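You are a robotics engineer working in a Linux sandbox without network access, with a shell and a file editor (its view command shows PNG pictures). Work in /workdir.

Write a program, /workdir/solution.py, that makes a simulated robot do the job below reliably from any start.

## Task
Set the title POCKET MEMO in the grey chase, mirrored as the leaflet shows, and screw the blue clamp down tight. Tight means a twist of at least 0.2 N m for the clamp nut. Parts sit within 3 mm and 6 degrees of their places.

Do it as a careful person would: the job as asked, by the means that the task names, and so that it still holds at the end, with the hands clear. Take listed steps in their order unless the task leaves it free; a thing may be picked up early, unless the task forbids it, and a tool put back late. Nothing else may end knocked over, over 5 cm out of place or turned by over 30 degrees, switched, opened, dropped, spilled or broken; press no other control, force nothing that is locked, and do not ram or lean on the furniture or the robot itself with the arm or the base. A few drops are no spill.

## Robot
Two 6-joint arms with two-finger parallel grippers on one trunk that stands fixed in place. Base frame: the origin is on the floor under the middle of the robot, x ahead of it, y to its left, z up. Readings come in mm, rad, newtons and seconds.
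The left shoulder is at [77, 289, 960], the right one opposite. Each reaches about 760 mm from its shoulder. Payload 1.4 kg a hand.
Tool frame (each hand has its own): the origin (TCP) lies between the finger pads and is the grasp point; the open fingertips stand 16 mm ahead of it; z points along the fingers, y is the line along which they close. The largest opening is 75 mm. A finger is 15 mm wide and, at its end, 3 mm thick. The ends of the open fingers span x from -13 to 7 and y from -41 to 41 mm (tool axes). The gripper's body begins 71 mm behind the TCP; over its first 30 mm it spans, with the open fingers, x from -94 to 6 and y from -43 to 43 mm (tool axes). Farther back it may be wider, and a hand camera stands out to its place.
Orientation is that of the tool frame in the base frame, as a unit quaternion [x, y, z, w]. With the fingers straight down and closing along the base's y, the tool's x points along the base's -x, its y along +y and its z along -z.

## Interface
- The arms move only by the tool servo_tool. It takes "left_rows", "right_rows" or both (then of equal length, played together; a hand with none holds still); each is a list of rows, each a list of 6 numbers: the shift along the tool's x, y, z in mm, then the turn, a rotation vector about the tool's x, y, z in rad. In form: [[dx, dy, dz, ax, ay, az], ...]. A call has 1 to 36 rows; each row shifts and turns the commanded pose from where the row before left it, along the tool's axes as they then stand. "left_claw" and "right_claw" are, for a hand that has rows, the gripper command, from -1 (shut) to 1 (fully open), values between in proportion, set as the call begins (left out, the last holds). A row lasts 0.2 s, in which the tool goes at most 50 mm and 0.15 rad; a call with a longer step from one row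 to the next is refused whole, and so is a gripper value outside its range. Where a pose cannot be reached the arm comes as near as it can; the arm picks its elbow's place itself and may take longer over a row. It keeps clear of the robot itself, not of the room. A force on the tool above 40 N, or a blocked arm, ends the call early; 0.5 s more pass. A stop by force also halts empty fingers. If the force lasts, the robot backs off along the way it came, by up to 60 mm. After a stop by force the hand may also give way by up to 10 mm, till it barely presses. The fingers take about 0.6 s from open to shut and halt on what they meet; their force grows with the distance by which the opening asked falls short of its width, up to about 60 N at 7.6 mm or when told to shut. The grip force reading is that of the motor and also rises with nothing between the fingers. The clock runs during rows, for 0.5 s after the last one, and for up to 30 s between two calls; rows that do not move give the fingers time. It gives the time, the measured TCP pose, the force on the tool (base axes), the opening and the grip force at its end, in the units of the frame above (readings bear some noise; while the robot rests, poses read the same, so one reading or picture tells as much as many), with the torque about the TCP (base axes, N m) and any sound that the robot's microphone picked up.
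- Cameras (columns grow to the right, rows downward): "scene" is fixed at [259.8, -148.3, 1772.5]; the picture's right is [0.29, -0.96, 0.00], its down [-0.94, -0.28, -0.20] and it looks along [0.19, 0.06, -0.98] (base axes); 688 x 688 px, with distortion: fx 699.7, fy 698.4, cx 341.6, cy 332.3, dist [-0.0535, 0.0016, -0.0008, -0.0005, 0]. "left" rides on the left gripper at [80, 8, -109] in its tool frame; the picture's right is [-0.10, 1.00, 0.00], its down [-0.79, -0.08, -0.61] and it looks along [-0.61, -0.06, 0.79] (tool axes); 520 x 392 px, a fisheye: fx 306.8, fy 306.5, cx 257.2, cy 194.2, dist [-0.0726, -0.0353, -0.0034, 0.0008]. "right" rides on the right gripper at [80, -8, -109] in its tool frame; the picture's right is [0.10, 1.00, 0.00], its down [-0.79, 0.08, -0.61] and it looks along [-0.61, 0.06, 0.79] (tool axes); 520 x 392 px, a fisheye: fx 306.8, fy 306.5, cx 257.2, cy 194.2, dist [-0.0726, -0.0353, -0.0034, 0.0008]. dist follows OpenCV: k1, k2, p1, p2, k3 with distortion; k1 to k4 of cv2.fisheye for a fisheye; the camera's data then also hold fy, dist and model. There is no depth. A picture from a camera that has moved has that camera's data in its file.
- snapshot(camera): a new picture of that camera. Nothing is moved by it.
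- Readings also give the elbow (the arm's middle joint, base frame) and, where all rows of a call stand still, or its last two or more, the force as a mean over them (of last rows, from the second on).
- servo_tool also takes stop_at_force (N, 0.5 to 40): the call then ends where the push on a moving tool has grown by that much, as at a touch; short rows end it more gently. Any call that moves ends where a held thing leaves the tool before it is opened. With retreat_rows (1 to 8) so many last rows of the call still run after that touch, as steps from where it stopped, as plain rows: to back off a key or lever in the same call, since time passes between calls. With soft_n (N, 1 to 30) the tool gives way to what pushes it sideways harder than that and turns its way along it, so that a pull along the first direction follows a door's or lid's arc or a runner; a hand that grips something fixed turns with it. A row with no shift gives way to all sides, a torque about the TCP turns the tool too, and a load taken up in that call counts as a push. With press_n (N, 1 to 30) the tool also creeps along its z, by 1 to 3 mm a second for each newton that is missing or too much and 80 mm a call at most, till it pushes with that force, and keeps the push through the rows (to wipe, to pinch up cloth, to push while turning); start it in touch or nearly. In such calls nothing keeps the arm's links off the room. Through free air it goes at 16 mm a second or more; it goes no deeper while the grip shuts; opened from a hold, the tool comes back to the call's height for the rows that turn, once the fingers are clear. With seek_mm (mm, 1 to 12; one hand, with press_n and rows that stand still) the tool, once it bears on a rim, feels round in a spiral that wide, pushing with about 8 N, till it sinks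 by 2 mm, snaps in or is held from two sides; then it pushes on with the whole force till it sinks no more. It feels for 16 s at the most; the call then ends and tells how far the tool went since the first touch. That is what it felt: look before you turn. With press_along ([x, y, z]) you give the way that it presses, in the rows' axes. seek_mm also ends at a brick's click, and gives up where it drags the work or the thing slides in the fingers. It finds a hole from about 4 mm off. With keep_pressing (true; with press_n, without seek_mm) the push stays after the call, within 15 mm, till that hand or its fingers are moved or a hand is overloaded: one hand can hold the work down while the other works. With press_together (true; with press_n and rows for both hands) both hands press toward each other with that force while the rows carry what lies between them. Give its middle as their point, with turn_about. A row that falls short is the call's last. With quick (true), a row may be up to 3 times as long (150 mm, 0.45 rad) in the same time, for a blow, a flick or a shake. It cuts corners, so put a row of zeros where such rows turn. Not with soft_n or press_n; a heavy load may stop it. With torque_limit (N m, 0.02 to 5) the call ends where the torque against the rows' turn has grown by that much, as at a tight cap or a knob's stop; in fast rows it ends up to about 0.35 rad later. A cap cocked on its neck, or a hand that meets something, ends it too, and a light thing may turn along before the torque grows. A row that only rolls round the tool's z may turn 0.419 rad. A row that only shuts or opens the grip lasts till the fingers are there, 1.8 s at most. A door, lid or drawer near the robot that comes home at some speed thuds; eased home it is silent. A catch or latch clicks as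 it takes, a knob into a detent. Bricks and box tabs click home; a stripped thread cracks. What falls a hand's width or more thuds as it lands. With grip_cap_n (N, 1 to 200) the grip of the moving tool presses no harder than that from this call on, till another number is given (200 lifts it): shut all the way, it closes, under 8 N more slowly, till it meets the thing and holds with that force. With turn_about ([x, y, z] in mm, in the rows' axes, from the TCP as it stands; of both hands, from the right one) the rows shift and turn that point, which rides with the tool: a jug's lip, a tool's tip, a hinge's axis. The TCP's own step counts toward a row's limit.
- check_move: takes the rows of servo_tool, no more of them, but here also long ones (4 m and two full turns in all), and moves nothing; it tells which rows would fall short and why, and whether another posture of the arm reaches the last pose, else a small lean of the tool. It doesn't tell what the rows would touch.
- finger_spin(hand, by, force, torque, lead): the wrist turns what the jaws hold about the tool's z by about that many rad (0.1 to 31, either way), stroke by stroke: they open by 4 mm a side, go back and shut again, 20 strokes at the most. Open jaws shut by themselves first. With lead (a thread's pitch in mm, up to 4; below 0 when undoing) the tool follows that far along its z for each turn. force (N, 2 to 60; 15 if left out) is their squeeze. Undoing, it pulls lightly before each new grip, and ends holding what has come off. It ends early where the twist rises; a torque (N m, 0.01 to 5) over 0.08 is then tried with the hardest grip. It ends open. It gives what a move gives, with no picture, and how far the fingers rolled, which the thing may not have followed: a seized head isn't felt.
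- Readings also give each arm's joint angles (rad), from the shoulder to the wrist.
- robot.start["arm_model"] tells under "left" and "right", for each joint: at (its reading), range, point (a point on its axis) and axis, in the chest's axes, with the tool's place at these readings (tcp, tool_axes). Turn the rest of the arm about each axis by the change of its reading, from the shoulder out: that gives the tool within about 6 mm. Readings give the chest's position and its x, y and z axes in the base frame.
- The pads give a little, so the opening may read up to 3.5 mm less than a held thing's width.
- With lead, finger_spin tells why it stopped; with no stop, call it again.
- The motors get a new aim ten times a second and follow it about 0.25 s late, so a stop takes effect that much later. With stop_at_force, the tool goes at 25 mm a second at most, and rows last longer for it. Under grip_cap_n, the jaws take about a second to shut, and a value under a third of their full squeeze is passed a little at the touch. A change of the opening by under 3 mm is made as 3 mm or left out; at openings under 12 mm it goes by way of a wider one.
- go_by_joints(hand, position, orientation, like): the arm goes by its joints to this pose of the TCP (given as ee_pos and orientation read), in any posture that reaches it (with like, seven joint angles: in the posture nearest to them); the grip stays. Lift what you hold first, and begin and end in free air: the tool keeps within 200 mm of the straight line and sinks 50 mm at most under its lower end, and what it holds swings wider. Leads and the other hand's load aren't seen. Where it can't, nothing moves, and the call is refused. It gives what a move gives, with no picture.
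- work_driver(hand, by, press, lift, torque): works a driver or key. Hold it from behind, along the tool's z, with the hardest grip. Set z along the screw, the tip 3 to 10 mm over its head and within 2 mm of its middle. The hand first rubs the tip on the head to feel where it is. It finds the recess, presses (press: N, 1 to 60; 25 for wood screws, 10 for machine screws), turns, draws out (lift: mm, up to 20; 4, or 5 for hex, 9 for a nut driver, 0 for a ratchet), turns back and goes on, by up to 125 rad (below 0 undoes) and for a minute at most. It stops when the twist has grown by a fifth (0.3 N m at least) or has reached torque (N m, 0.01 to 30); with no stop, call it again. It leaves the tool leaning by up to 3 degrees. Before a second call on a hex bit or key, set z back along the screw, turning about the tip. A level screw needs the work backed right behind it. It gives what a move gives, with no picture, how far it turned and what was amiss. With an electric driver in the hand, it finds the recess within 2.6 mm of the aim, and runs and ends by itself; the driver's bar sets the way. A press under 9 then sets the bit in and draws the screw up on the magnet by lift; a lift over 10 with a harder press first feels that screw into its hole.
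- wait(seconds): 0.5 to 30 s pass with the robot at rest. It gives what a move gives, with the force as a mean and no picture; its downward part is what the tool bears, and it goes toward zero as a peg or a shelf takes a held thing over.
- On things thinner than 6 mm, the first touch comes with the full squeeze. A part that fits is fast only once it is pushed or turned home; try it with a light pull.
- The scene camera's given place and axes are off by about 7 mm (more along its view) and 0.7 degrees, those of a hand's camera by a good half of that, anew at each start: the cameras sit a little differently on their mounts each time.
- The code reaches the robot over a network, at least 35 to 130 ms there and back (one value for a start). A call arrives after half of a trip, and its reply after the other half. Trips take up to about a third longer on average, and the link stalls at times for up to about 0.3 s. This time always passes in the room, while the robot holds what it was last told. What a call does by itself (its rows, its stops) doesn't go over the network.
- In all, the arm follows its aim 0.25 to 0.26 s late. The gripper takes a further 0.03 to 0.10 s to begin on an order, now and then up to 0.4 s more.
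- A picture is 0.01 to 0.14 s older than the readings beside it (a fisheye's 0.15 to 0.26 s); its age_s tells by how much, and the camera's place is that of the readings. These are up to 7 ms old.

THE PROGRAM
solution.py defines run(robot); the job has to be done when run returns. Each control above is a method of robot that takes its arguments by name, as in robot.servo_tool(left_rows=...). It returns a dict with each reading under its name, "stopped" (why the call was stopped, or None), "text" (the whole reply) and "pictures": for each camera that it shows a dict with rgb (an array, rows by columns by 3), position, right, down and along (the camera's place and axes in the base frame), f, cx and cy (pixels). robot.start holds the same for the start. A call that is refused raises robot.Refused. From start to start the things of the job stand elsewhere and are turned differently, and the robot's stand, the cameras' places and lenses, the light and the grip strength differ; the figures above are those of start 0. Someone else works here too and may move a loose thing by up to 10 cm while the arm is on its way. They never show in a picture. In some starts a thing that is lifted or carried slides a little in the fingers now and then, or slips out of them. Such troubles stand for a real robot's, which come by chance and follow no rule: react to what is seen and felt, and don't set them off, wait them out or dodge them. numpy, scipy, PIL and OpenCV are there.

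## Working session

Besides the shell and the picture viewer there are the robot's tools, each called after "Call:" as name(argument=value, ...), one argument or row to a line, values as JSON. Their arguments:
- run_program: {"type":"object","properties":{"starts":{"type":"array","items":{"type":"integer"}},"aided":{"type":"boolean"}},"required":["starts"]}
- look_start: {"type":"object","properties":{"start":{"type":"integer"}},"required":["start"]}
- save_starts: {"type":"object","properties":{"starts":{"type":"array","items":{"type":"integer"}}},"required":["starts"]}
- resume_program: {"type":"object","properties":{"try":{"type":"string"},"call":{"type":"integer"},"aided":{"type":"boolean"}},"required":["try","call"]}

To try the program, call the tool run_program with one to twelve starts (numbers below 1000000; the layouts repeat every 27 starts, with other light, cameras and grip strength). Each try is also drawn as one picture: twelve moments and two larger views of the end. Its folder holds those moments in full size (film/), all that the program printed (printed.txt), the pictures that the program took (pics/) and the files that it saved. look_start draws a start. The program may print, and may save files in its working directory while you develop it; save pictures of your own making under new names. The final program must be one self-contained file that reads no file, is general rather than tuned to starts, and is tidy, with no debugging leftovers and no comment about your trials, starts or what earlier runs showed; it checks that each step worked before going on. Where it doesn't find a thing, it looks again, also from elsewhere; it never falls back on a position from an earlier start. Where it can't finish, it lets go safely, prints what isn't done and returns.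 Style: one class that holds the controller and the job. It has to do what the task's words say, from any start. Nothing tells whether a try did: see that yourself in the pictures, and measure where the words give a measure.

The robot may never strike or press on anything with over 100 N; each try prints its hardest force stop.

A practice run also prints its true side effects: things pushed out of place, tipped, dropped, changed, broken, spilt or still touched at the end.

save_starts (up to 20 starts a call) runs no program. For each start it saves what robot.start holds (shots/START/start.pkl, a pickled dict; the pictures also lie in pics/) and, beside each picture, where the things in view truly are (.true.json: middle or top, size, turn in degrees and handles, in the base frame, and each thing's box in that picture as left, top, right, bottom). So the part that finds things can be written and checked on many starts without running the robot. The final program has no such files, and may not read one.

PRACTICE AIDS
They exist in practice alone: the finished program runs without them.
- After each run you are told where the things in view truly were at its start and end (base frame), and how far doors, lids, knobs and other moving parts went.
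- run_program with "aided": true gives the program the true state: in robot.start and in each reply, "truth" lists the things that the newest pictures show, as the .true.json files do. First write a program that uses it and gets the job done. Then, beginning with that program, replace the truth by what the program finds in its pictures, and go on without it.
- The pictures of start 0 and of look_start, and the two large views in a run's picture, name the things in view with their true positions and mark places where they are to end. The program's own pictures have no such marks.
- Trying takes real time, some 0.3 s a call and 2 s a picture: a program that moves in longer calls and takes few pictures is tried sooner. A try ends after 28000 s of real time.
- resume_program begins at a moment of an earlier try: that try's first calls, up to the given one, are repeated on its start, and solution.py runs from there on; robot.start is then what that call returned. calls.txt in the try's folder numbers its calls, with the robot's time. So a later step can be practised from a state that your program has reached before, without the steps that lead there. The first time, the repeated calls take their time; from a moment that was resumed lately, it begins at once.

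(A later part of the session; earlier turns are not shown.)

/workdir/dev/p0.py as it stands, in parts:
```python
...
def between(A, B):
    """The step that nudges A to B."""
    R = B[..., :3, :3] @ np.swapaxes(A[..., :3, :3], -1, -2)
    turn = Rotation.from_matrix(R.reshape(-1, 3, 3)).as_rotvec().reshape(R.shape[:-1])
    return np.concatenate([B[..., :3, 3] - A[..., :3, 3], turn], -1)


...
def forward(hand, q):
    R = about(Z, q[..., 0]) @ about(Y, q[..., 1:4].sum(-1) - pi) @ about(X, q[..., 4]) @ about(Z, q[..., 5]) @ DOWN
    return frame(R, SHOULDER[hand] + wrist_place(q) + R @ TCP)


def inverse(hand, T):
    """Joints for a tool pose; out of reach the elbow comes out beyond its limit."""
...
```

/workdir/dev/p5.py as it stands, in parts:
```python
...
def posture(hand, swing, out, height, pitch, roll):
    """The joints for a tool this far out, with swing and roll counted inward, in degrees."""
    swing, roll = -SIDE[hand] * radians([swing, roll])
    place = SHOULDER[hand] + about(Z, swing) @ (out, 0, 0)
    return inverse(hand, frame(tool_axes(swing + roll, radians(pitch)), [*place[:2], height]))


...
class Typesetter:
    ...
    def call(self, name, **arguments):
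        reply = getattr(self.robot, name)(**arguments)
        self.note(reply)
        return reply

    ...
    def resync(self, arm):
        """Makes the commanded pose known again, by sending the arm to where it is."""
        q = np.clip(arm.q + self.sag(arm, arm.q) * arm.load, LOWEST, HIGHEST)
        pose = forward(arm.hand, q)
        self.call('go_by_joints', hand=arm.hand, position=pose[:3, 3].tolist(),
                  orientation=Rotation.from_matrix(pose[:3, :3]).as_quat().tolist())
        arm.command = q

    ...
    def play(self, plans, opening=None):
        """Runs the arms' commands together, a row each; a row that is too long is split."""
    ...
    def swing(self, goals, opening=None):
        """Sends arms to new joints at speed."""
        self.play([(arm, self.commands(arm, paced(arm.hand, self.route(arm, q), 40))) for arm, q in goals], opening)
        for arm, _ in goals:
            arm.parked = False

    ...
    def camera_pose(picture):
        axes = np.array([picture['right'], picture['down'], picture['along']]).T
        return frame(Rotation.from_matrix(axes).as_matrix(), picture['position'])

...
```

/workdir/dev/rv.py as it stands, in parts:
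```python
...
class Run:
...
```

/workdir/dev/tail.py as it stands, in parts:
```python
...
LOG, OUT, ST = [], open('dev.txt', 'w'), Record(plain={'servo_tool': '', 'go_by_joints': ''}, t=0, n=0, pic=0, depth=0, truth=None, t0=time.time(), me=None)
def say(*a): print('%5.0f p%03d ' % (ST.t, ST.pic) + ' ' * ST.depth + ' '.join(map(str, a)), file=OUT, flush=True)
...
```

```bash
cd /workdir/dev; cat p3.py; cat tail.py x1.py build.sh d; cat rv.py
```

```text
# ---------------------------------------------------------------- mapping the table

WOOD, GREY, BLUE = np.array([[.39, -.14], [.17, .18], [-.13, .57]])    # hues as against the table's
PALE = np.array([.34, .94])    # away from both table and wood: brass lies below zero, steel above
LEAFLET_RISE = 2.5


def hue(rgb):
    """Red and blue against green, whatever the brightness."""
    logs = np.log(np.float32(rgb) + 10)
    return logs[..., ::2] - logs[..., 1:2]


def table_hue(views):
    hues = []
    for view in views:
        picture, detail = (image[::6, ::6] for image in from_above(view, TABLE))
        hues.append(hue(picture)[(detail > .7) & (picture[..., 1] < 245)])
    hues = np.concatenate(hues)
    return np.median(hues[hues[:, 0] <= np.median(hues[:, 0])], 0)


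def overview(views):
    """The table from above: its hues, how much yellower or bluer than table and boards it is, and what was seen."""
    sums, weights = np.zeros((2,) + CELLS + (2,)), np.full((2,) + CELLS + (1,), 1e-9)
    for view in views:
        for i, (height, power) in enumerate(((4, 6), (12, 2))):
            picture, detail = from_above(view, TABLE + height)
            weight = detail[..., None] ** power * np.where(picture[..., 1:2] < 250, 1, .05)
            sums[i] += (hue(picture) - view.arm.green) * weight
            weights[i] += weight
    hues, raised = np.float32(sums / weights)
    return cv2.GaussianBlur(hues, (0, 0), 1), np.float32(raised @ PALE), weights[0, ..., 0] > .2 ** 6


def disc(radius):
    return cv2.getStructuringElement(cv2.MORPH_ELLIPSE, (2 * radius + 1,) * 2)


def footprint(pose, box, margin=0):
    """Mask of the map's cells under a box."""
    points = carry(pose, corners(np.add(box, [[-margin], [margin]])))[:, :2] - CORNER
    return cv2.fillConvexPoly(np.zeros(CELLS, np.uint8), cv2.convexHull(np.int32(points[:, ::-1] * 16)), 1, shift=4) > 0


def covered(things, margin):
    return np.any([footprint(thing.pose, SHAPES[thing.kind].bounds, margin) for thing in things], 0)


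def rectangles(mask, size, count, period=pi):
    """Where rectangles of this size best fill the mask and stand free of it."""
    small = cv2.resize(np.float32(mask), None, fx=.5, fy=.5, interpolation=cv2.INTER_AREA)
    yaws, scores = np.arange(0, period, radians(2)), []
    for yaw in yaws:
        beyond = (abs(grid(span(130, 2), span(130, 2)) @ about(Z, yaw)[:2, :2]) - np.divide(size, 2)).max(-1)
        inner, ring = np.clip(.5 - beyond / 2, 0, 1), np.clip(np.minimum(beyond, 10 - beyond) / 2 + .5, 0, 1)
        scores.append(cv2.filter2D(small, -1, np.float32(inner / inner.sum() - ring / ring.sum())))
    best, yaw = np.max(scores, 0), yaws[np.argmax(scores, 0)]
    return [frame(about(Z, yaw[tuple(cell)]), [*(CORNER + 2 * cell + .5), TABLE]) for cell in peaks(best, 61, .5, count)]


def chart(hues, seen, boards, parts):
    """What stays on the table: the level that things stand on, the height to clear, and where it is bare."""
    level, height, known = BOARD * covered(boards, -1), np.zeros(CELLS), covered(boards, 4) | covered(parts, 10)
    for board in boards:
        for box in BOARDS:
            height[footprint(board.pose, box)] = box[1, 2]
    green = (norm(hues, axis=2) < .17) & seen
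    table = np.zeros(CELLS, np.uint8)
    cv2.fillConvexPoly(table, cv2.convexHull(cv2.findNonZero(cv2.morphologyEx(np.uint8(green), cv2.MORPH_OPEN, disc(20)))), 1)
    foreign = cv2.morphologyEx(np.uint8(~green & ~known & seen), cv2.MORPH_OPEN, np.ones((25, 25))) & table
    for contour in cv2.findContours(cv2.dilate(foreign, disc(6)), cv2.RETR_EXTERNAL, cv2.CHAIN_APPROX_SIMPLE)[0]:
        foreign |= cv2.erode(cv2.fillConvexPoly(0 * foreign, cv2.convexHull(contour), 1), disc(6)) & ~known
    depth = cv2.distanceTransform(foreign, cv2.DIST_L2, 5)
    height = np.maximum(height, foreign * np.clip(depth * 2, 19, 50))
    count, labels, boxes, _ = cv2.connectedComponentsWithStats(foreign)
    for label in range(1, count):
        if boxes[label, cv2.CC_STAT_TOP] > CELLS[0] * .7 and boxes[label, cv2.CC_STAT_WIDTH] > 250:
            behind = np.maximum.accumulate(labels == label, 0)
            height[behind] = np.cumsum(behind, 0)[behind] * LEAFLET_RISE
    bare = cv2.morphologyEx(np.uint8(green | known), cv2.MORPH_CLOSE, disc(22)) & table & (height == 0)
    return Record(level=level, height=height, bare=bare > 0, open=cv2.dilate(table & ~foreign, disc(4)) > 0)


def lookup(image, points):
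    """A map's values under points, the last row standing for all that lies beyond."""
    cells = np.clip(np.rint(points[..., :2] - CORNER), 0, np.subtract(CELLS, 1)).astype(int)
    return image[cells[..., 0], cells[..., 1]]


# ---------------------------------------------------------------- finding the parts

RESTS = rot(pi / 2 * np.array([0 * X, X, Y]))    # a block upright, on its front, on its side
STOCK = dict(P=1, O=2, C=1, K=1, E=2, T=1, M=2, R=1, F=1, spacer=2, nut=1)
ROLLS = about(Z, pi / 2 * np.arange(4))


def in_sight(views, point, count):
    """The nearest views that show the point and what is round it."""
    near = point + 9 * np.vstack([np.eye(3), -np.eye(3)])
    showing = [view for view in views if clear(view, project(view, near)).all()]
    return sorted(showing, key=lambda view: norm(view.pose[:3, 3] - point))[:count]


def search(views, kind, pose, reach, turn, others=(), heights=(0,)):
    """Finds a part that stands within reach of this pose and is turned by up to turn."""
    model = SHAPES[kind]
    size = norm(model.high[:2])
    turns = span(turn, min(radians(10), 2.4 / size))
    shifts = grid(span(reach, 1.2), span(reach, 1.2), heights).reshape(-1, 3)
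    support, count = sweep(views, kind, pose, turns, shifts, others, 1 + len(model.points) // 200)
    turn, shift = np.unravel_index((support / np.sqrt(count + 20)).argmax(), support.shape)
    return refine(views, kind, nudged(pose, np.r_[shifts[shift], 0, 0, turns[turn]]), loose(2, 1, .7, 4), others)


def levels_near(ground, place):
    """The heights above the table at which something may rest about here."""
    return np.unique(lookup(ground.level, place[:2] + grid(span(10, 10), span(10, 10))))


def search_ground(views, kind, R, place, ground, reach, turn, others=()):
    """The same for a part that rests in this attitude on the table or on a board."""
    levels = levels_near(ground, place)
    pose = frame(R, [*place, TABLE + abs(R[2]) @ SHAPES[kind].high])
    return search(in_sight(views, pose[:3, 3] + Z * levels[0], 5), kind, pose, reach, turn, others, levels)


def facing(view, pose, point, normal):
    """How many pixels fall on a mm of a face, across the way that it is foreshortened."""
    eye = carry(inv(pose), view.pose[:3, 3]) - point
    return view.focal[0] * (eye @ normal) / (eye @ eye)


def read_face(views, pose):
    """Scores for each letter and quarter turn on the top end of a block at this pose, and how well that end shows."""
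    scores, total = np.zeros((len(GLYPHS), 4)), 0
    offsets = grid(span(1.4, .7), span(1.4, .7), [TYPE_HEIGHT / 2]).reshape(-1, 1, 3)
    for view in views:
        detail, pixels = facing(view, pose, Z * TYPE_HEIGHT / 2, Z), project(view, BANK.points + offsets, pose)
        if detail > .35 and clear(view, pixels).mean() > .9:
            samples = np.float32(sample(view.rgb, pixels)[..., 0])
            middle = samples[:, norm(BANK.points, axis=1) < 5.2]
            match = glyph_match(samples)[0].max(0) * min(np.median(middle.std(1) / middle.mean(1)) / .13, 1)
            scores += detail ** 2 * ndimage.maximum_filter1d(match, 3, mode='wrap')[:, ::len(BANK.yaws) // 4]
            total += detail ** 2
    return scores / (total + .15), total


def name_block(views, fit, others=()):
    """Tells a block's letter from its ends and fits it again as that letter; an end that is plain is its foot."""
    ends = [fit.pose, fit.pose @ frame(about(X, pi), -RELIEF * Z)]
    scores, shown = map(np.array, zip(*[read_face(views, end) for end in ends]))
    end, letter, roll = np.unravel_index(scores.argmax(), scores.shape)
    if scores.max() < .52:
        return Record(**{**vars(fit), 'kind': 'block', 'pose': ends[(shown * (.3 - scores.max((1, 2)))).argmin()]})
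    letter = list(GLYPHS)[letter]
    fits = [refine(views, letter, ends[end] @ frame(ROLLS[roll]), loose(2, 2, .7, 4), others)
            for roll in ((0, 1) if letter == 'O' else (roll,))]
    return max(fits, key=lambda fit: fit.score)


def nick_depth(view, pose, side):
    """How much darker than beside it the line is where this side of a block may have its nick."""
    points = grid(span(4, 1), [side * DEPTH / 2], NICK + span(3.5, .5))[:, 0]
    profile = np.log(sample(view.rgb, project(view, points, pose))[..., 0].mean(0) + 10)
    return (np.minimum(profile[:-8], profile[8:]) - profile[4:-4]).max()


def find_boards(views, hues):
    places = rectangles(norm(hues - WOOD, axis=2) < norm(hues, axis=2) * .8, (158, 158), 2, pi / 2)
    return [max((search(in_sight(views, place[:3, 3], 7), 'board', place @ frame(R), 4, radians(3)) for R in ROLLS[:2]),
                key=lambda fit: fit.score) for place in places]


def find_chase(views, hues):
    fits = [search(in_sight(views, place[:3, 3], 4), 'chase', place @ frame(R, RAIL * Z), 5, radians(3))
            for place in rectangles(norm(hues - GREY, axis=2) < .12, CHASE[0, 1, :2] * 2, 2) for R in ROLLS[::2]]
    return max(fits, key=lambda fit: fit.score, default=None)


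def find_clamp(views, hues, ground):
    blue = cv2.GaussianBlur(np.float32(norm(hues - BLUE, axis=2) < .25), (0, 0), 25)
    fits = [search_ground(views, 'clamp', np.eye(3), CORNER + cell, ground, 16, pi) for cell in peaks(blue, 81, .15, 3)]
    return max(fits, key=lambda fit: fit.score, default=None)


def paleness(fit):
    """How pale the part's top looks in each view of a fit."""
    R, half = fit.pose[:3, :3], SHAPES[fit.kind].high
    upward = np.round(R[2]) * half
    points = upward + grid(*[(-.6, 0, .6)] * 3).reshape(-1, 3) * (half - abs(upward))
    hues = [hue(sample(mark.view.rgb, project(mark.view, points, fit.pose))) - mark.view.arm.green for mark in fit.marks]
    return np.reshape(hues, (-1, 2)) @ PALE


def specks(image):
    """What stands out of an image and is short in every direction."""
    image = cv2.GaussianBlur(image, (0, 0), 2)
    ends = np.rint(about(Z, np.arange(12) * pi / 12)[:, :2, 0] * 27).astype(int)
    lines = [cv2.line(np.zeros((55, 55), np.uint8), 27 - end, 27 + end, 1) for end in ends]
    return cv2.GaussianBlur(image - np.max([cv2.morphologyEx(image, cv2.MORPH_OPEN, line) for line in lines], 0), (0, 0), 3)


def find_pieces(views, odd, ground, known):
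    """The blocks, spacers and the nut, wherever the colour tells of one, the likeliest first."""
    brass, steel = (specks(sign * odd) * (ground.open & ~covered(known, 4)) for sign in (-1, 1))
    found = []
    for cell in peaks(brass, 13, .04, 22):
        fits = [search_ground(views, 'block', R, CORNER + cell, ground, 8, pi / 2, known) for R in RESTS]
        fits = [name_block(in_sight(views, fit.pose[:3, 3], 5), fit, known) for fit in fits]
        for fit in fits + [search_ground(views, 'nut', np.eye(3), CORNER + cell, ground, 10, 0, known)]:
            fit.score += .2 * (fit.kind in GLYPHS) + min(lookup(brass, fit.pose[:3, 3]), .2)
            found.append(fit)
    for cell in peaks(steel, 13, .02, 10):
        for fit in (search_ground(views, 'spacer', R, CORNER + cell, ground, 11, pi / 2, known) for R in RESTS):
            if fit.marks:
                fit.score += .6 * np.mean(abs(paleness(fit) - .16) < .1) - .4 + 2 * min(lookup(steel, fit.pose[:3, 3]), .08)
                found.append(fit)
    return sorted(found, key=lambda fit: -fit.score)


def take_stock(fits, there):
    """The likeliest fits that agree with the parts that the job has, beside those that are there."""
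    things = list(there)
    for fit in sorted(fits, key=lambda fit: max(abs(fit.pose[1, 3]) - 450, 0) / 250 - fit.score):
        kinds = [thing.kind for thing in things] + [fit.kind]
        type_count = sum(kind in GLYPHS or kind == 'block' for kind in kinds)
        if (fit.score > (.4 if fit.kind == 'nut' else .52) and kinds.count(fit.kind) <= STOCK.get(fit.kind, 12)
                and type_count <= 12 and all(apart(fit.pose, thing.pose) > 13 for thing in things[len(there):])):
            things.append(part(fit))
    return things


def part(fit):
    return Record(kind=fit.kind, pose=fit.pose, seat=None, nick=0, known=False)


# ---- development logging
import pickle, time, traceback, functools
np.set_printoptions(precision=1, suppress=True, linewidth=200)
LOG, OUT, ST = [], open('dev.txt', 'w'), Record(plain={'servo_tool': '', 'go_by_joints': ''}, t=0, n=0, pic=0, depth=0, truth=None, t0=time.time(), me=None)
def say(*a): print('%5.0f p%03d ' % (ST.t, ST.pic) + ' ' * ST.depth + ' '.join(map(str, a)), file=OUT, flush=True)
def pp(T): return '(%.1f %.1f %.1f y%.1f t%.1f)' % (*T[:3, 3], np.degrees(heading(T[:3, 0])), np.degrees(np.arccos(np.clip(abs(T[2, 2]), 0, 1))))
def dd(d): return '[%.1f %.1f %.1f|%.1f %.1f %.1f]' % (*d[:3], *np.degrees(d[3:]))
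def true_of(pose):
    c = [t for t in ST.truth or [] if 'centre' in t and norm(np.array(t['centre'][:2]) - pose[:2, 3]) < 12 and 'board' not in t['name']]
    return ' T:%s %s y%d t%d' % (c[0]['name'][:8], (np.array(c[0]['centre']) - pose[:3, 3]).round(1), c[0]['yaw'], c[0]['tilt']) if c else ''
def slim(x):
    if isinstance(x, Record): return Record(**{k: slim(v) for k, v in vars(x).items() if k not in ('marks', 'rgb', 'tone', 'field', 'free', 'change')})
    if isinstance(x, list): return [slim(v) for v in x]
    return x.copy() if isinstance(x, np.ndarray) else x
class Spy:
    def __init__(s, r): s.r = r; s.start = r.start; s.Refused = r.Refused
    def __getattr__(s, name):
        def f(**k):
            r = getattr(s.r, name)(**k); ST.n += 1; ST.t = r.get('clock', ST.t); ST.last = r if 'clock' in r else ST.last
            if name == 'snapshot': ST.pic += 1; ST.truth = r.get('truth')
            extra = '|'.join(l for l in r['text'].split('\n') if not l.startswith(('left_', 'right_', 'chest', 'left j', 'right j', 'clock', 'truth', 'stops so')))
            if name not in ('snapshot', 'wait', 'check_move') and extra.strip('|') and ST.plain.setdefault(name, extra if name in ('servo_tool', 'go_by_joints') else '') != extra:
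                say('SAYS', name, {a: b for a, b in k.items() if 'rows' not in a and a not in ('position', 'orientation')} or '', extra)
            return r
        return f
def wrap(name, before=None, after=None):
    g = getattr(Typesetter, name, None)
    if g is None: return
    def f(s, *a, **k):
        t = before and before(s, *a, **k)
        if t: say(name, t)
        ST.depth += 1
        try: r = g(s, *a, **k)
        finally: ST.depth -= 1
        if after: say(name, after(s, r, *a, **k))
        return r
    setattr(Typesetter, name, f)
def snapped(s, v, arm): LOG.append(('view', ST.pic, slim(v), slim(s.things), ST.truth)); return v
_snap = Typesetter.snap
Typesetter.snap = lambda s, arm: snapped(s, _snap(s, arm), arm)
_search = search
def search(*a, **k): ST.fit = _search(*a, **k); return ST.fit
_require = require
def require(c, t):
    if not c: say('TROUBLE', t, 'lastfit %.2f/%d' % (ST.fit.score, ST.fit.count) if hasattr(ST, 'fit') else ''); LOG.append(('trouble', ST.pic, t))
    _require(c, t)
def found(s, r, views):
    LOG.append(('survey', ST.pic, slim(views), slim(s.things), Record(**{k: np.float16(v) if v.dtype == float else v for k, v in vars(s.ground).items()}), slim(s.arms)))
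    return ' '.join('%s%s' % (t.kind, pp(t.pose).split(' t')[0] + ('L)' if abs(t.pose[2, 2]) < .9 else ')')) for t in s.things if t.seat is None) + ' call %d' % ST.n
wrap('find_all', after=found)
wrap('track', after=lambda s, r, v, t, *a, **k: LOG.append(('fit', ST.pic, slim(r))) or '%s %.2f/%d %s%s' % (t.kind, r.score, r.count, pp(r.pose), true_of(r.pose)))
wrap('check_grip', after=lambda s, r, v: LOG.append(('fit', ST.pic, slim(r))) or '%.2f/%d w%.1f at %s pitch %.1f%s' % (r.score, r.count, v.arm.opening, v.arm.carried[:3, 3], np.degrees(np.arctan2(v.arm.carried[0, 2], -v.arm.carried[2, 2])), true_of(r.pose)))
wrap('glide', before=lambda s, arm, *g, **k: setattr(ST, 'q0', arm.q), after=lambda s, r, arm, *goals, **k: LOG.append(('glide', ST.pic, arm.hand, ST.q0, arm.q, arm.command, k.get('free', True), arm.load, solve(arm, goals[-1]))) or 'miss %s%s' % (dd(between(s.tool(arm), goals[-1])), ' load %.1f' % arm.load if arm.load else ''))
wrap('rub', after=lambda s, r, arm, b, sh: '%s -> %s' % (sh[-1], r))
wrap('take', before=lambda s, g, t: '%s %s %s tool %s open %d cost %.1f call %d' % (t.kind, g.arm.hand, pp(t.pose), pp(g.tool), g.opening, getattr(g, 'cost', 0), ST.n))
wrap('put', before=lambda s, arm, tool: pp(tool))
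wrap('carry_chase', before=lambda s, g, w: 'lift %d to %s' % (w.lift, pp(w.tools[-1])))
wrap('set_block', before=lambda s, k, seat: '%s ======== call %d' % (k, ST.n))
wrap('confirm', after=lambda s, r, arm, t, seat: '%s OFF %s' % (t.kind, dd(between(seat, t.seat))))
wrap('identify', after=lambda s, r, t: t.kind)
wrap('steer', after=lambda s, r, arm, *p, **k: 'to %s lack %s' % (np.array(p[-1]), r))
wrap('sight', after=lambda s, r, arm: dd(between(np.eye(4), r)))
wrap('find_stud', after=lambda s, r, *a: str(r))
wrap('set_clamp', before=lambda s, seat: '======== call %d' % ST.n)
wrap('set_nut', before=lambda s, seat: '======== call %d' % ST.n)
_nick = nick_depth
def nick_depth(v, pose, side): r = _nick(v, pose, side); say('nick side %d depth %.3f detail %.2f' % (side, r, facing(v, pose, (0, side * 8.5, -6), side * Y))); return r
def run(robot):
    me = ST.me = Typesetter(Spy(robot))
    try: DEV(me)
    except Exception: say(traceback.format_exc())
    finally:
        say('END real %.0f s cpu %.0f calls %d' % (time.time() - ST.t0, time.process_time(), ST.n), [(a.leads * 1e3).round() for a in me.arms])
        pickle.dump(LOG, open('log.pkl', 'wb'))
_rec = Typesetter.recover
MAXREC = 3
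def rec(s):
    ST.rec = getattr(ST, 'rec', 0) + 1
    if ST.rec > MAXREC: raise SystemError('enough')
    _rec(s)
Typesetter.recover = rec
def DEV(me): me.work()
_seats = seats
def seats(): s = list(_seats()); return s[12:]
MAXREC = 3
#!/bin/bash
# build.sh [extra.py] : development build; build.sh final : the clean program
cd /workdir/dev
if [ "$1" = final ]; then cat p0.py p1.py p2.py p3.py p4.py p5.py > ../solution.py; else cat p0.py p1.py p2.py p3.py p4.py p5.py tail.py $1 > ../solution.py; fi
python3 -m py_compile ../solution.py && wc -l ../solution.py
#!/bin/bash
# d run start [from-pic [to-pic]] : dev log without survey lists and tracebacks
f=$(ls -d /workdir/runs/$1*_start$2)/dev.txt
awk -v a=${3:-0} -v b=${4:-9999} '/^ *[0-9]+ p[0-9]+/{n=substr($2,2)+0; if(n>=a&&n<=b) print}' $f | grep -v Traceback | sed -E 's/(find_all).*( call [0-9]+)/\1\2/; s/^ +//; s/ +/ /g; s/T:(letter|type|line|clamp) /T:/' | cut -c1-${W:-170}
"""offline access to a dev run: R=Run('011_start108'); R.view(n) ; python rv.py run n n n [-z zoom] [-f]"""
import sys,glob,pickle,os,re
for _p in ('p0','p1','p2','p3','p4','p5'):
    exec(compile(open(f'/workdir/dev/{_p}.py').read(),_p,'exec'))
from vis import big,dots
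np.set_printoptions(precision=2,suppress=True,linewidth=200)
class Run:
    def __init__(s,name):
        s.dir=glob.glob('/workdir/runs/'+name+'*')[-1] if not name.startswith('/') else name
        s.log=pickle.load(open(s.dir+'/log.pkl','rb'))
        s.files=sorted([f for f in glob.glob(s.dir+'/pics/*.png') if not os.path.basename(f).startswith('000_')],key=lambda f:int(os.path.basename(f).split('_')[0]))
        s.views={l[1]:l for l in s.log if l[0]=='view'}
        s.fits={}
        for l in s.log:
            if l[0]=='fit': s.fits.setdefault(l[1],[]).append(l[2])
        s.surveys=[l for l in s.log if l[0]=='survey']
    def dress(s,v,n):
        v.rgb=np.ascontiguousarray(cv2.imread(s.files[n-1])[:,:,::-1]);v.tone=toned(v.rgb);v.field=None;v.n=n
        v.free=np.ones(v.rgb.shape[:2],np.float32);v.tool=v.pose@inv(v.arm.mount);v.free=free_pixels(v,v.tool,v.arm.opening,3);return v
    def view(s,n):
        v=s.dress(Record(**vars(s.views[n][2])),n);v.things=s.views[n][3];v.truth=s.views[n][4];return v
    def survey(s,i=0):
        l=s.surveys[i];n=len(l[2]);V=[s.dress(v,l[1]-n+1+k) for k,v in enumerate(l[2])]
        for v in V:
            v.arm=[a for a in l[5] if a.hand==v.arm.hand][0];v.truth=s.views[v.n][4]
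        return V,l[3],Record(**{k:np.float32(x) if x.dtype==np.float16 else x for k,x in vars(l[4]).items()}),l[5]
def crop(v,fits,k=3,size=130,centre=None,show=True,label=''):
    im=big(v.rgb,k)
    for f,col in zip(fits,[(0,0,255),(0,255,0),(255,0,0),(255,255,0)]*4):
        if show: dots(im,edges_in_view(v,f.kind,f.pose)[1],k,col)
    if size:
        c=project(v,(fits[0].pose[:3,3] if centre is None else centre)[None])[0] if fits or centre is not None else np.array([260,170])
        x,y=np.clip(c-size/2,0,(520-size,392-size)).astype(int)*k
        im=im[y:y+size*k,x:x+size*k].copy()
    cv2.putText(im,label,(3,14),0,.5,(255,255,255),1,cv2.LINE_AA);return im
def sheet(ims,cols,name):
    ims=ims+[0*ims[0]]*(-len(ims)%cols)
    cv2.imwrite('/workdir/v/'+name+'.png',np.vstack([np.hstack(ims[i:i+cols]) for i in range(0,len(ims),cols)]))
if __name__=='__main__':
    import argparse
    a=argparse.ArgumentParser();a.add_argument('run');a.add_argument('n',nargs='+',type=int);a.add_argument('-k',type=int,default=3);a.add_argument('-s',type=int,default=110);a.add_argument('-c',type=int,default=4);a.add_argument('-p',action='store_true');a=a.parse_args()
    R=Run(a.run);ims=[]
    for n in a.n:
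        v=R.view(n);F=sorted(R.fits.get(n,[]),key=lambda f:f.kind=='chase');ims.append(crop(v,F,a.k,a.s,show=not a.p,label='%d %s'%(n,' '.join('%s %.2f'%(f.kind,f.score) for f in F))))
    sheet(ims,min(a.c,len(ims)),'r')
```

```bash
cd /workdir; W=200 dev/d 017 19; echo; W=200 dev/d 017 16 | head -70
```

```text
58 p024 find_all call 59
58 p024 set_clamp ======== call 59
58 p024 take clamp left (580.9 62.2 749.3 y-52.7 t0.2) tool (592.4 47.0 762.3 y127.3 t39.0) open 70 cost 2.0 call 59
84 p025 track clamp 0.65/145 (579.1 64.1 749.3 y-52.9 t0.6) T:cla [ 0.9 -1.1 0.7] y-53 t0
87 p025 glide miss [0.6 -0.3 -0.4|-0.1 -0.2 -0.2]
88 p026 track clamp 0.61/167 (579.4 63.4 749.2 y-52.9 t0.6) T:cla [ 0.6 -0.4 0.8] y-53 t0
92 p026 glide miss [3.3 -2.3 11.1|-0.4 -1.1 -0.1] load 0.8
93 p027 check_grip 0.57/142 w47.5 at [22.5 -0. -0.8] pitch -39.6 T:cla [ 0.5 -0.4 -2.6] y-53 t1
93 p027 put (289.9 179.1 763.9 y70.3 t38.9)
99 p028 check_grip 0.63/142 w47.5 at [22.7 0. -1.2] pitch -39.9 T:cla [-1.1 1.4 -1.5] y-110 t1
102 p028 glide miss [4.0 -0.3 -0.3|-0.0 -0.7 0.1] load 0.8
107 p028 glide miss [-0.2 0.2 -0.4|-0.1 -0.2 -0.0]
108 p029 track clamp 0.61/153 (291.3 196.0 750.6 y-109.9 t0.2) T:cla [-0.3 2. -0.6] y-110 t0
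108 p029 take clamp left (291.3 196.0 750.6 y-109.9 t0.0) tool (297.4 212.9 755.6 y-109.9 t0.0) open 43 cost 0.0 call 81
116 p030 track clamp 0.61/169 (290.7 197.9 750.0 y-109.9 t0.1) T:cla [ 0.3 0.1 -0. ] y-110 t0
118 p030 glide miss [6.8 -0.9 -4.9|0.0 -1.4 -0.4]
120 p031 track clamp 0.58/158 (290.6 197.6 748.3 y-110.2 t0.2) T:cla [0.4 0.4 1.7] y-110 t0
122 p031 glide miss [3.2 -0.1 -2.1|0.0 -1.3 0.2]
123 p032 track clamp 0.58/168 (291.3 197.4 748.8 y-109.8 t0.2) T:cla [-0.3 0.6 1.2] y-110 t0
124 p032 glide miss [4.3 -0.3 -1.3|0.1 -1.1 0.6]
125 p033 track clamp 0.57/168 (290.8 197.4 748.6 y-110.1 t0.2) T:cla [0.2 0.6 1.4] y-110 t0
127 p033 glide miss [4.0 0.0 -1.5|0.0 -1.2 0.4]
128 p034 track clamp 0.56/168 (290.7 197.2 748.6 y-110.1 t0.2) T:cla [0.3 0.8 1.4] y-110 t0
132 p034 glide miss [-0.2 -0.3 -0.2|-0.3 0.0 0.0] load 0.8
133 p035 check_grip 0.56/125 w27.7 at [16.8 0. 7.1] pitch 0.1 T:cla [0.9 0.2 0.2] y-111 t0
140 p036 check_grip 0.65/125 w27.7 at [16.9 0.1 9. ] pitch 4.2 T:cla [-0.1 2.3 -0.5] y138 t3
140 p036 track chase 0.38/138 (377.5 54.8 752.4 y137.2 t0.2) T:cha [0.5 2.2 2.6] y138 t0
140 p036 sight [-43.0 -0.0 38.0|-0.1 3.8 0.7]
142 p036 glide miss [0.2 0.6 3.5|0.2 0.0 0.1] load 0.8
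142 p036 steer to [-44. 0. 34.] lack [ 0.3 -0.6 3.5]
143 p037 check_grip 0.63/125 w27.7 at [16.9 0.1 9. ] pitch 4.3 T:cla [ 0.2 1.9 -0.4] y137 t0
143 p037 track chase 0.38/138 (377.4 54.9 752.1 y137.1 t0.2) T:cha [0.6 2.1 2.9] y138 t0
143 p037 sight [-44.7 0.5 31.1|0.3 0.0 -0.1]
145 p037 glide miss [-2.6 2.7 -4.1|0.7 0.5 0.1] load 0.8
145 p037 steer to [-44. 0. 23.] lack [ 3.8 -0.2 -3.8]
146 p038 check_grip 0.62/125 w27.7 at [16.8 0.2 9.1] pitch 4.3 T:cla [-0.9 3.4 1.1] y137 t0
146 p038 track chase 0.32/133 (372.1 60.5 751.6 y136.7 t0.1) T:cha [ 5.9 -3.5 3.4] y138 t0
146 p038 sight [-56.3 0.3 27.3|0.3 1.0 0.1]
148 p038 rub [0. 4.2] -> [-73.7 0.7 17.3]
149 p038 rub [ 0.8 -4.8] -> [-72.5 -0.2 17.8]
151 p038 rub [1.6 4.2] -> [-71.9 0. 17.6]
152 p038 rub [ 2.4 -4.8] -> [-73.7 -0.2 17.7]
153 p038 rub [3.2 4.2] -> [-72.2 -0.1 19.3]
155 p038 rub [ 4. -4.8] -> [-72.9 0.6 17.4]
156 p038 rub [4.8 4.2] -> [-71.2 0.9 17.7]
158 p038 rub [ 5.6 -4.8] -> [-71.3 1.1 17.5]
159 p038 rub [6.4 4.2] -> [-69.6 1.3 17.5]
161 p038 rub [ 7.2 -4.8] -> [-69. -0.8 17.6]
162 p038 rub [8. 4.2] -> [-69.9 0.7 17.6]
164 p038 rub [ 8.8 -4.8] -> [-67.5 -0.8 19.5]
165 p038 rub [9.6 4.2] -> [-66.8 -0.3 17.7]
166 p038 rub [10.4 -4.8] -> [-66.4 -0.2 17.6]
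168 p038 rub [11.2 4.2] -> [-66.6 -0.2 17.5]
169 p038 rub [12. -4.8] -> [-65.9 -0.4 17.9]
171 p038 rub [12.8 4.2] -> [-63.4 0.2 11.1]
171 p038 find_stud True
172 p039 check_grip 0.60/125 w27.7 at [16.9 0.1 8.8] pitch 4.5 T:cla [0.4 2.6 0.3] y137 t2
172 p039 track chase 0.32/138 (371.3 60.1 752.4 y137.3 t0.3) T:cha [ 6.7 -3.1 2.6] y138 t0
172 p039 sight [-46.8 0.2 20.2|0.4 -1.4 -0.3]
174 p039 glide miss [-6.4 4.7 -3.1|1.2 1.3 0.1] load 0.8
174 p039 steer to [-38.5 0. 10.1] lack [ 8.2 0.9 -2.5]
176 p039 glide miss [-4.7 5.0 -4.1|1.0 1.0 0.2] load 0.8
176 p039 steer to [-38.5 0. 7. ] lack [ 7.1 -0.5 -3.7]
177 p040 check_grip 0.54/125 w27.7 at [16.9 0.1 8.4] pitch 3.5 T:cla [1.3 2.7 0.3] y138 t0
177 p040 track chase 0.39/144 (370.9 60.5 752.3 y137.0 t0.1) T:cha [ 7.1 -3.5 2.7] y138 t0
177 p040 sight [-46.7 0.5 11.4|0.2 0.5 0.3]
182 p040 glide miss [2.0 -1.2 5.3|-0.4 -0.5 -0.0]
183 p041 track chase 0.36/162 (371.6 61.1 753.2 y137.1 t0.4) T:cha [ 6.4 -4.1 1.8] y138 t0
183 p041 TROUBLE the clamp is not where it was lastfit 0.27/142
186 p041 glide miss [0.2 0.4 1.1|-0.1 -0.1 -0.0]
244 p065 find_all call 195
244 p065 set_clamp ======== call 195
244 p065 TROUBLE no clamp is in sight lastfit 0.52/84
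324 p089 find_all call 254
324 p089 set_clamp ======== call 254
324 p089 TROUBLE no clamp is in sight lastfit 0.10/316
324 p089 END real 479 s cpu 56 calls 254 [array([[ -8., -24., -17., -17., -10., -13.],

55 p024 find_all call 59
55 p024 carry_chase lift 32 to (303.8 56.2 771.8 y-45.0 t15.0)
55 p024 take chase right (422.9 -15.1 752.2 y-7.0 t0.2) tool (428.1 -15.7 771.8 y173.0 t15.0) open 25 cost 3.1 call 59
86 p025 track chase 0.47/317 (423.9 -14.2 752.2 y-7.0 t0.1) T:cha [-0.9 0.2 2.8] y-7 t0
88 p025 glide miss [1.1 0.8 0.3|0.1 -0.1 -0.2]
90 p026 track chase 0.39/267 (425.0 -14.9 751.8 y-6.9 t0.1) T:cha [-2. 0.9 3.2] y-7 t0
91 p026 glide miss [0.1 0.8 -0.1|0.1 -0.1 0.0]
92 p027 track chase 0.39/269 (424.9 -14.5 752.0 y-7.0 t0.2) T:cha [-1.9 0.5 3. ] y-7 t0
97 p027 glide miss [2.8 0.6 9.4|0.5 -0.8 0.1] load 13.5
99 p027 glide miss [-3.6 -2.7 -1.1|-0.4 0.4 0.0] load 16.4
113 p027 glide miss [-2.7 -5.9 -11.6|-1.0 0.8 -0.2] load 16.1
118 p027 glide miss [1.3 1.1 4.4|0.3 -0.3 -0.1]
119 p028 track chase 0.41/317 (307.0 53.9 752.7 y135.2 t0.2) T:cha [ 2. -1.9 2.3] y135 t0
119 p028 set_clamp ======== call 81
119 p028 take clamp left (451.6 -133.5 749.8 y-62.8 t0.2) tool (460.0 -149.8 762.1 y117.2 t45.0) open 70 cost 2.1 call 81
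133 p029 track clamp 0.69/177 (449.8 -132.8 749.1 y-62.8 t0.4) T:cla [ 2.2 -0.2 0.9] y-63 t0
135 p029 glide miss [2.2 -1.1 0.2|-0.5 -0.6 -0.1]
136 p030 track clamp 0.65/167 (450.2 -132.3 748.8 y-62.9 t0.4) T:cla [ 1.8 -0.7 1.2] y-63 t0
137 p030 glide miss [2.0 -1.2 1.5|-0.4 -0.3 -0.1]
138 p031 track clamp 0.62/168 (450.3 -132.0 748.9 y-62.9 t0.5) T:cla [ 1.7 -1. 1.1] y-63 t0
140 p031 glide miss [0.9 -0.1 0.6|-0.2 0.1 0.1]
141 p032 track clamp 0.64/168 (450.3 -132.3 749.3 y-62.8 t0.4) T:cla [ 1.7 -0.7 0.7] y-63 t0
145 p032 glide miss [2.8 -3.6 13.1|-1.0 -1.0 -0.1] load 0.8
146 p033 check_grip 0.56/141 w47.3 at [19.9 -0.3 -4.7] pitch -45.5 T:cla [ 1.2 -0.5 -0.8] y-63 t2
146 p033 put (263.5 207.3 761.1 y74.0 t45.0)
153 p034 check_grip 0.63/141 w47.3 at [19.7 -0.2 -4.6] pitch -45.6 T:cla [-0.3 0.7 0.2] y-106 t1
155 p034 glide miss [6.2 -0.4 -1.3|0.1 -1.2 -0.0] load 0.8
159 p034 glide miss [-1.9 0.3 -0.0|0.0 0.4 0.0]
160 p035 track clamp 0.68/186 (262.7 224.6 749.7 y-105.0 t0.3) T:cla [-0.7 0.4 0.3] y-105 t0
160 p035 take clamp left (262.7 224.6 749.7 y-105.0 t0.0) tool (267.3 242.0 754.7 y-105.0 t0.0) open 43 cost 0.0 call 108
170 p036 track clamp 0.73/169 (262.4 223.7 749.5 y-105.0 t0.2) T:cla [-0.4 1.3 0.5] y-105 t0
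172 p036 glide miss [9.1 -2.1 -6.7|-0.2 -1.6 0.1]
173 p037 track clamp 0.63/157 (262.5 223.6 748.7 y-105.1 t0.3) T:cla [-0.5 1.4 1.3] y-105 t0
173 p037 TROUBLE the fingers stand on something at the clamp lastfit 0.63/157
177 p037 glide miss [-1.0 0.1 -0.6|0.0 0.2 -0.0]
230 p061 find_all call 172
230 p061 set_clamp ======== call 172
230 p061 take clamp left (262.0 224.0 749.8 y-105.0 t0.0) tool (266.6 241.4 754.8 y-105.0 t0.0) open 43 cost 0.0 call 172
257 p062 track clamp 0.72/169 (262.5 224.2 749.4 y-105.0 t0.2) T:cla [-0.5 0.8 0.6] y-105 t0
260 p062 glide miss [9.5 -0.9 -6.8|0.1 -2.0 0.3]
261 p063 track clamp 0.62/157 (262.2 223.0 748.7 y-105.5 t0.3) T:cla [-0.2 2. 1.3] y-105 t0
261 p063 TROUBLE the fingers stand on something at the clamp lastfit 0.62/157
265 p063 glide miss [-0.5 0.3 -1.0|0.1 0.4 -0.0]
321 p087 find_all call 240
321 p087 set_clamp ======== call 240
321 p087 take clamp left (263.0 223.8 749.7 y-106.5 t0.0) tool (268.1 241.0 754.7 y-106.5 t0.0) open 43 cost 0.0 call 240
346 p088 track clamp 0.73/169 (263.9 223.7 749.4 y-106.5 t0.1) T:cla [-0.9 0.3 0.6] y-106 t0
348 p088 glide miss [10.7 -1.1 -6.8|-0.2 -2.0 0.6]
349 p089 track clamp 0.61/157 (263.5 223.5 748.9 y-106.7 t0.3) T:cla [-0.5 0.5 1.1] y-106 t0
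349 p089 TROUBLE the fingers stand on something at the clamp lastfit 0.61/157
349 p089 END real 478 s cpu 59 calls 248 [array([[ -8., -20., -16., -20., -10., -13.],
```

```bash
cd /workdir/dev; python3 rv.py 017_start16 36 37 -s 0 -k 2 -c 2; cat > a.py <<'E'
from rv import *
R=Run('017_start16')
np.set_printoptions(precision=3)
for l in R.log:
    if l[0]=='glide' and l[1] in (33,34,36,37): print(l[1],'q0',l[3],'\n q',l[4],'\n cmd-q',l[5]-l[4],'goal-q',l[8]-l[4])
E
python3 a.py
```

```text
34 q0 [-0.042  0.273  2.432  0.696 -0.741 -1.916] 
 q [-0.048  0.42   2.463  0.539 -0.758 -1.908] 
 cmd-q [-0.008  0.026  0.009 -0.031 -0.013  0.013] goal-q [ 0.     0.005 -0.007 -0.02   0.003 -0.   ]
34 q0 [-0.047  0.429  2.467  0.533 -0.758 -1.907] 
 q [-0.049  0.278  2.438  0.705 -0.758 -1.906] 
 cmd-q [-0.005 -0.022 -0.014  0.015 -0.006  0.008] goal-q [ 0.003 -0.     0.002  0.005  0.001 -0.003]
36 q0 [-0.075  0.145  2.52   0.502  0.01   1.369] 
 q [-0.076  0.27   2.559  0.369  0.012  1.369] 
 cmd-q [-0.011  0.057  0.012 -0.073  0.007  0.017] goal-q [-0.003  0.034 -0.005 -0.059 -0.003  0.004]
37 q0 [-0.073  0.268  2.558  0.376  0.008  1.369] 
 q [-0.074  0.114  2.511  0.573  0.009  1.367] 
 cmd-q [-0.009 -0.02  -0.014  0.012  0.009  0.013] goal-q [-0.001  0.002  0.001  0.001  0.001  0.   ]
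```

View /workdir/v/r.png

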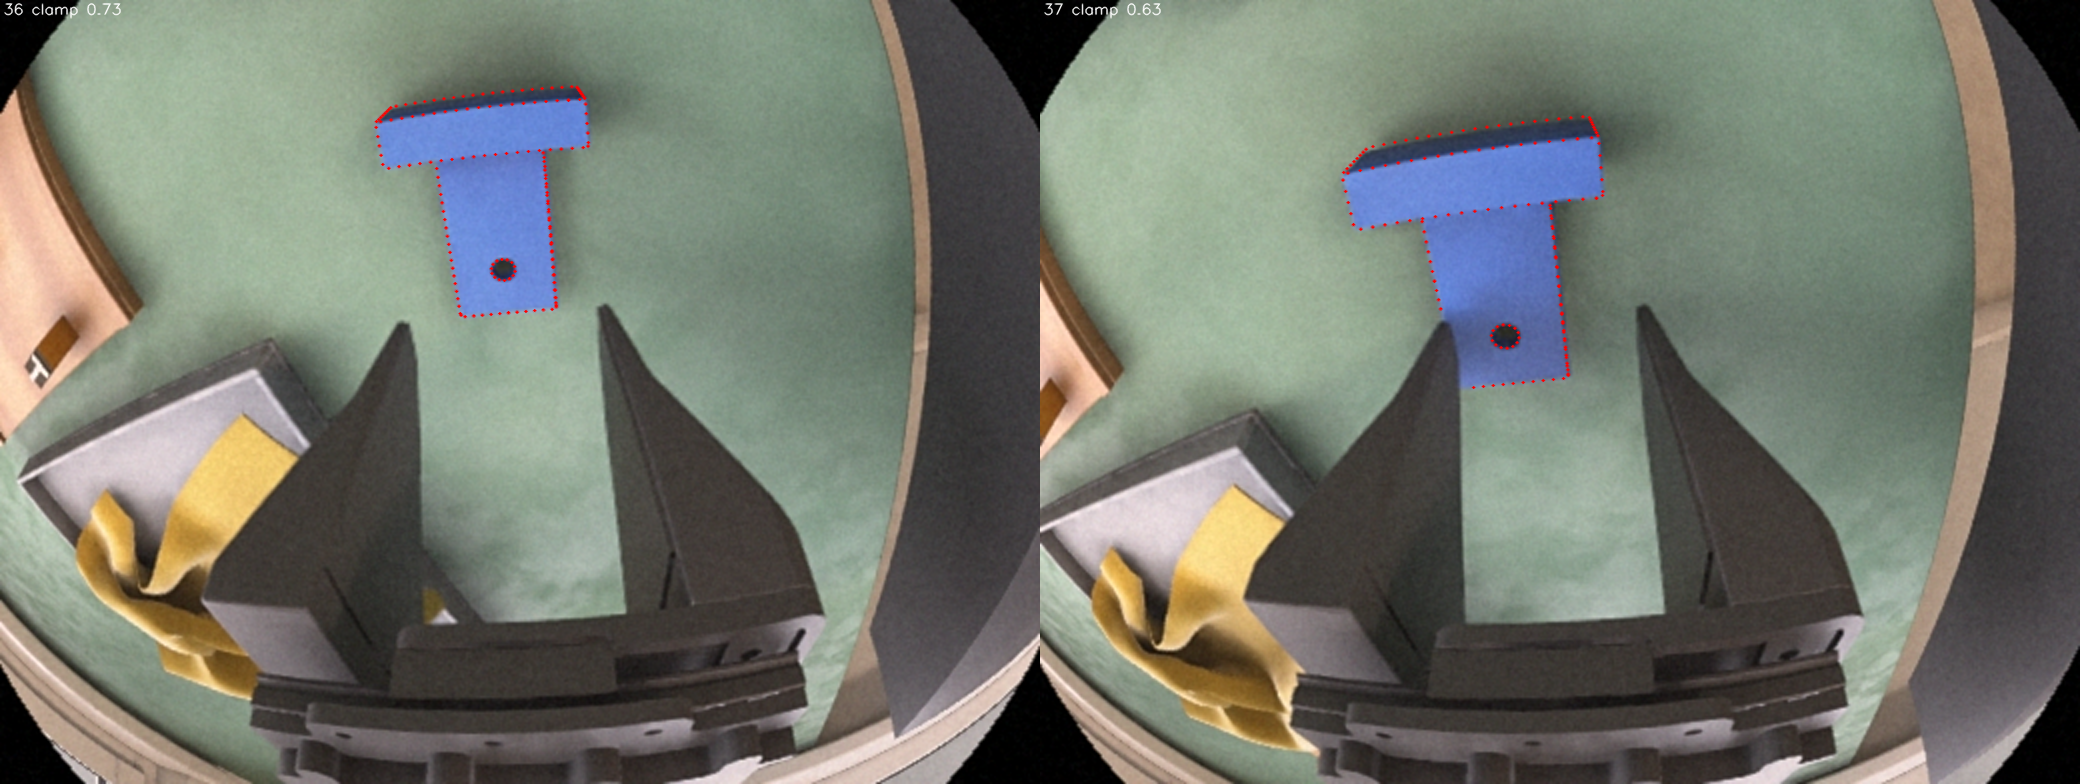

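```bash
cd /workdir/dev; cat > x3.py <<'E'
def DEV(me):
    for arm in me.arms: me.resync(arm)
    arm = me.arms[0]
    q0 = posture('left', 10, 330, 950, 0, 0)
    me.swing([(arm, q0)])
    np.set_printoptions(precision=1)
    for j, size in ((0, .3), (1, .25), (2, .25), (3, .4), (4, .4), (5, .4)):
      for sgn in (1, -1):
        e = np.eye(6)[j] * sgn
        me.play([(arm, [q0 - e * (size / 2 + .06)] * 4)])
        me.play([(arm, [q0 - e * size / 2] * 4)])
        me.call('wait', seconds=1)
        a, b = arm.command, q0 + e * size / 2
        row = between(np.eye(4), inv(forward('left', a)) @ forward('left', b))
        t0 = ST.t
        me.call('servo_tool', left_rows=[row.tolist()], quick=True); arm.command = b
        out = [(round(ST.t - t0, 2), round((b - arm.q)[j] * 1e3 * sgn, 1))]
        for k in range(2):
            r = me.robot.snapshot(camera='left'); p = r['pictures']['left']
            q = inverse('left', me.camera_pose(p) @ inv(arm.given))
            out.append((round(r.get('clock', 0) - t0, 2), round((b - q)[j] * 1e3 * sgn, 1)))
        for k in range(2):
            me.call('wait', seconds=.5)
            out.append((round(ST.t - t0, 2), round((b - arm.q)[j] * 1e3 * sgn, 1)))
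        say(j, sgn, size, [tuple(map(float, o)) for o in out])
    say(list(r))
E
./build.sh x3.py
```

```text
1839 ../solution.py
```

Call:
run_program(
  starts=[19],
  aided=true,
)

```text
start 19: the program ran to its end; ended at 99 s after 99 calls; force stops 0; side effects: none; picture: runs/018_start19/film.png
truly, at the start (base frame, mm): type chase middle [378.0, 57.0, 755.0], turned 138.0 degrees; letter p block middle [476.0, -63.0, 752.0], turned -131.0 degrees; letter o block middle [518.0, -220.0, 760.0], turned -112.0 degrees; letter c block middle [508.0, -22.0, 752.0], turned 62.0 degrees; letter k block middle [529.0, 238.0, 760.0], turned 87.0 degrees; letter e block middle [487.0, 126.0, 752.0], turned -175.0 degrees; letter t block middle [642.0, -22.0, 752.0], turned -26.0 degrees; type spacer middle [361.0, 224.0, 750.0], turned 8.0 degrees; letter m block middle [634.0, 162.0, 752.0], turned -8.0 degrees; letter e block middle [326.0, -71.0, 752.0], turned 118.0 degrees; letter m block middle [348.0, -163.0, 752.0], turned 55.0 degrees; letter o block middle [489.0, 34.0, 752.0], turned -74.0 degrees; type spacer middle [502.0, 78.0, 750.0], turned -76.0 degrees; line clamp middle [580.0, 63.0, 750.0], turned -53.0 degrees; clamp nut middle [594.0, -30.0, 746.0], turned 106.0 degrees; letter r block middle [495.0, 230.0, 760.0], turned -90.0 degrees
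truly, at the end (base frame, mm): type chase middle [378.0, 57.0, 755.0], turned 138.0 degrees; letter p block middle [476.0, -63.0, 752.0], turned -131.0 degrees; letter o block middle [518.0, -220.0, 760.0], turned -112.0 degrees; letter c block middle [508.0, -22.0, 752.0], turned 62.0 degrees; letter k block middle [529.0, 238.0, 760.0], turned 87.0 degrees; letter e block middle [487.0, 126.0, 752.0], turned -175.0 degrees; letter t block middle [642.0, -22.0, 752.0], turned -26.0 degrees; type spacer middle [361.0, 224.0, 750.0], turned 8.0 degrees; letter m block middle [634.0, 162.0, 752.0], turned -8.0 degrees; letter e block middle [326.0, -71.0, 752.0], turned 118.0 degrees; letter m block middle [348.0, -163.0, 752.0], turned 55.0 degrees; letter o block middle [489.0, 34.0, 752.0], turned -74.0 degrees; type spacer middle [502.0, 78.0, 750.0], turned -76.0 degrees; line clamp middle [580.0, 63.0, 750.0], turned -53.0 degrees; clamp nut middle [594.0, -30.0, 746.0], turned 106.0 degrees; letter r block middle [495.0, 230.0, 760.0], turned -90.0 degrees
```

```bash
cd /workdir; W=200 dev/d 018 19 | head -30
```

```text
11 p002 0 1 0.3 [(0.8, 3.8), (-8.1, -4.0), (-8.1, -1.7), (2.2, -0.8), (3.3, -0.8)]
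19 p004 0 -1 0.3 [(0.8, 0.7), (-15.9, -7.8), (-15.9, -3.5), (2.2, -2.4), (3.3, -3.1)]
27 p006 1 1 0.25 [(0.9, 2.9), (-23.9, -9.3), (-23.9, -9.1), (2.2, -7.4), (3.3, -7.4)]
35 p008 1 -1 0.25 [(0.9, 10.7), (-31.7, 0.5), (-31.7, 0.4), (2.3, -1.0), (3.4, -0.9)]
43 p010 2 1 0.25 [(0.8, 19.2), (-39.6, 14.3), (-39.6, 14.3), (2.2, 11.6), (3.3, 11.0)]
51 p012 2 -1 0.25 [(0.8, 21.5), (-47.4, 17.0), (-47.4, 16.7), (2.2, 19.1), (3.3, 18.1)]
58 p014 3 1 0.4 [(0.8, 87.7), (-55.2, 36.8), (-55.2, 16.8), (2.2, 9.2), (3.3, 9.8)]
67 p016 3 -1 0.4 [(1.1, 28.2), (-63.0, 16.4), (-63.0, 12.6), (2.4, 10.2), (3.6, 9.8)]
75 p018 4 1 0.4 [(0.8, 93.5), (-71.7, 47.3), (-71.7, 25.6), (2.2, 11.1), (3.3, 11.1)]
83 p020 4 -1 0.4 [(0.8, 93.8), (-79.5, 48.4), (-79.5, 27.1), (2.2, 15.4), (3.3, 15.4)]
91 p022 5 1 0.4 [(0.9, 99.3), (-87.9, 51.5), (-87.9, 28.8), (2.2, 13.0), (3.4, 13.0)]
99 p024 5 -1 0.4 [(0.9, 101.0), (-95.7, 55.7), (-95.7, 33.3), (2.3, 15.4), (3.4, 15.4)]
99 p024 ['stopped', 'text', 'taken', 'truth', 'pictures']
99 p024 END real 68 s cpu 1 calls 99 [array([[ -8., -22., -16., -10., -10., -13.],
```

```bash
cd /workdir/dev; python3 rv.py 017_start19 36 37 38 41 -s 240 -k 3 -c 2
```

```text
(no output)
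```

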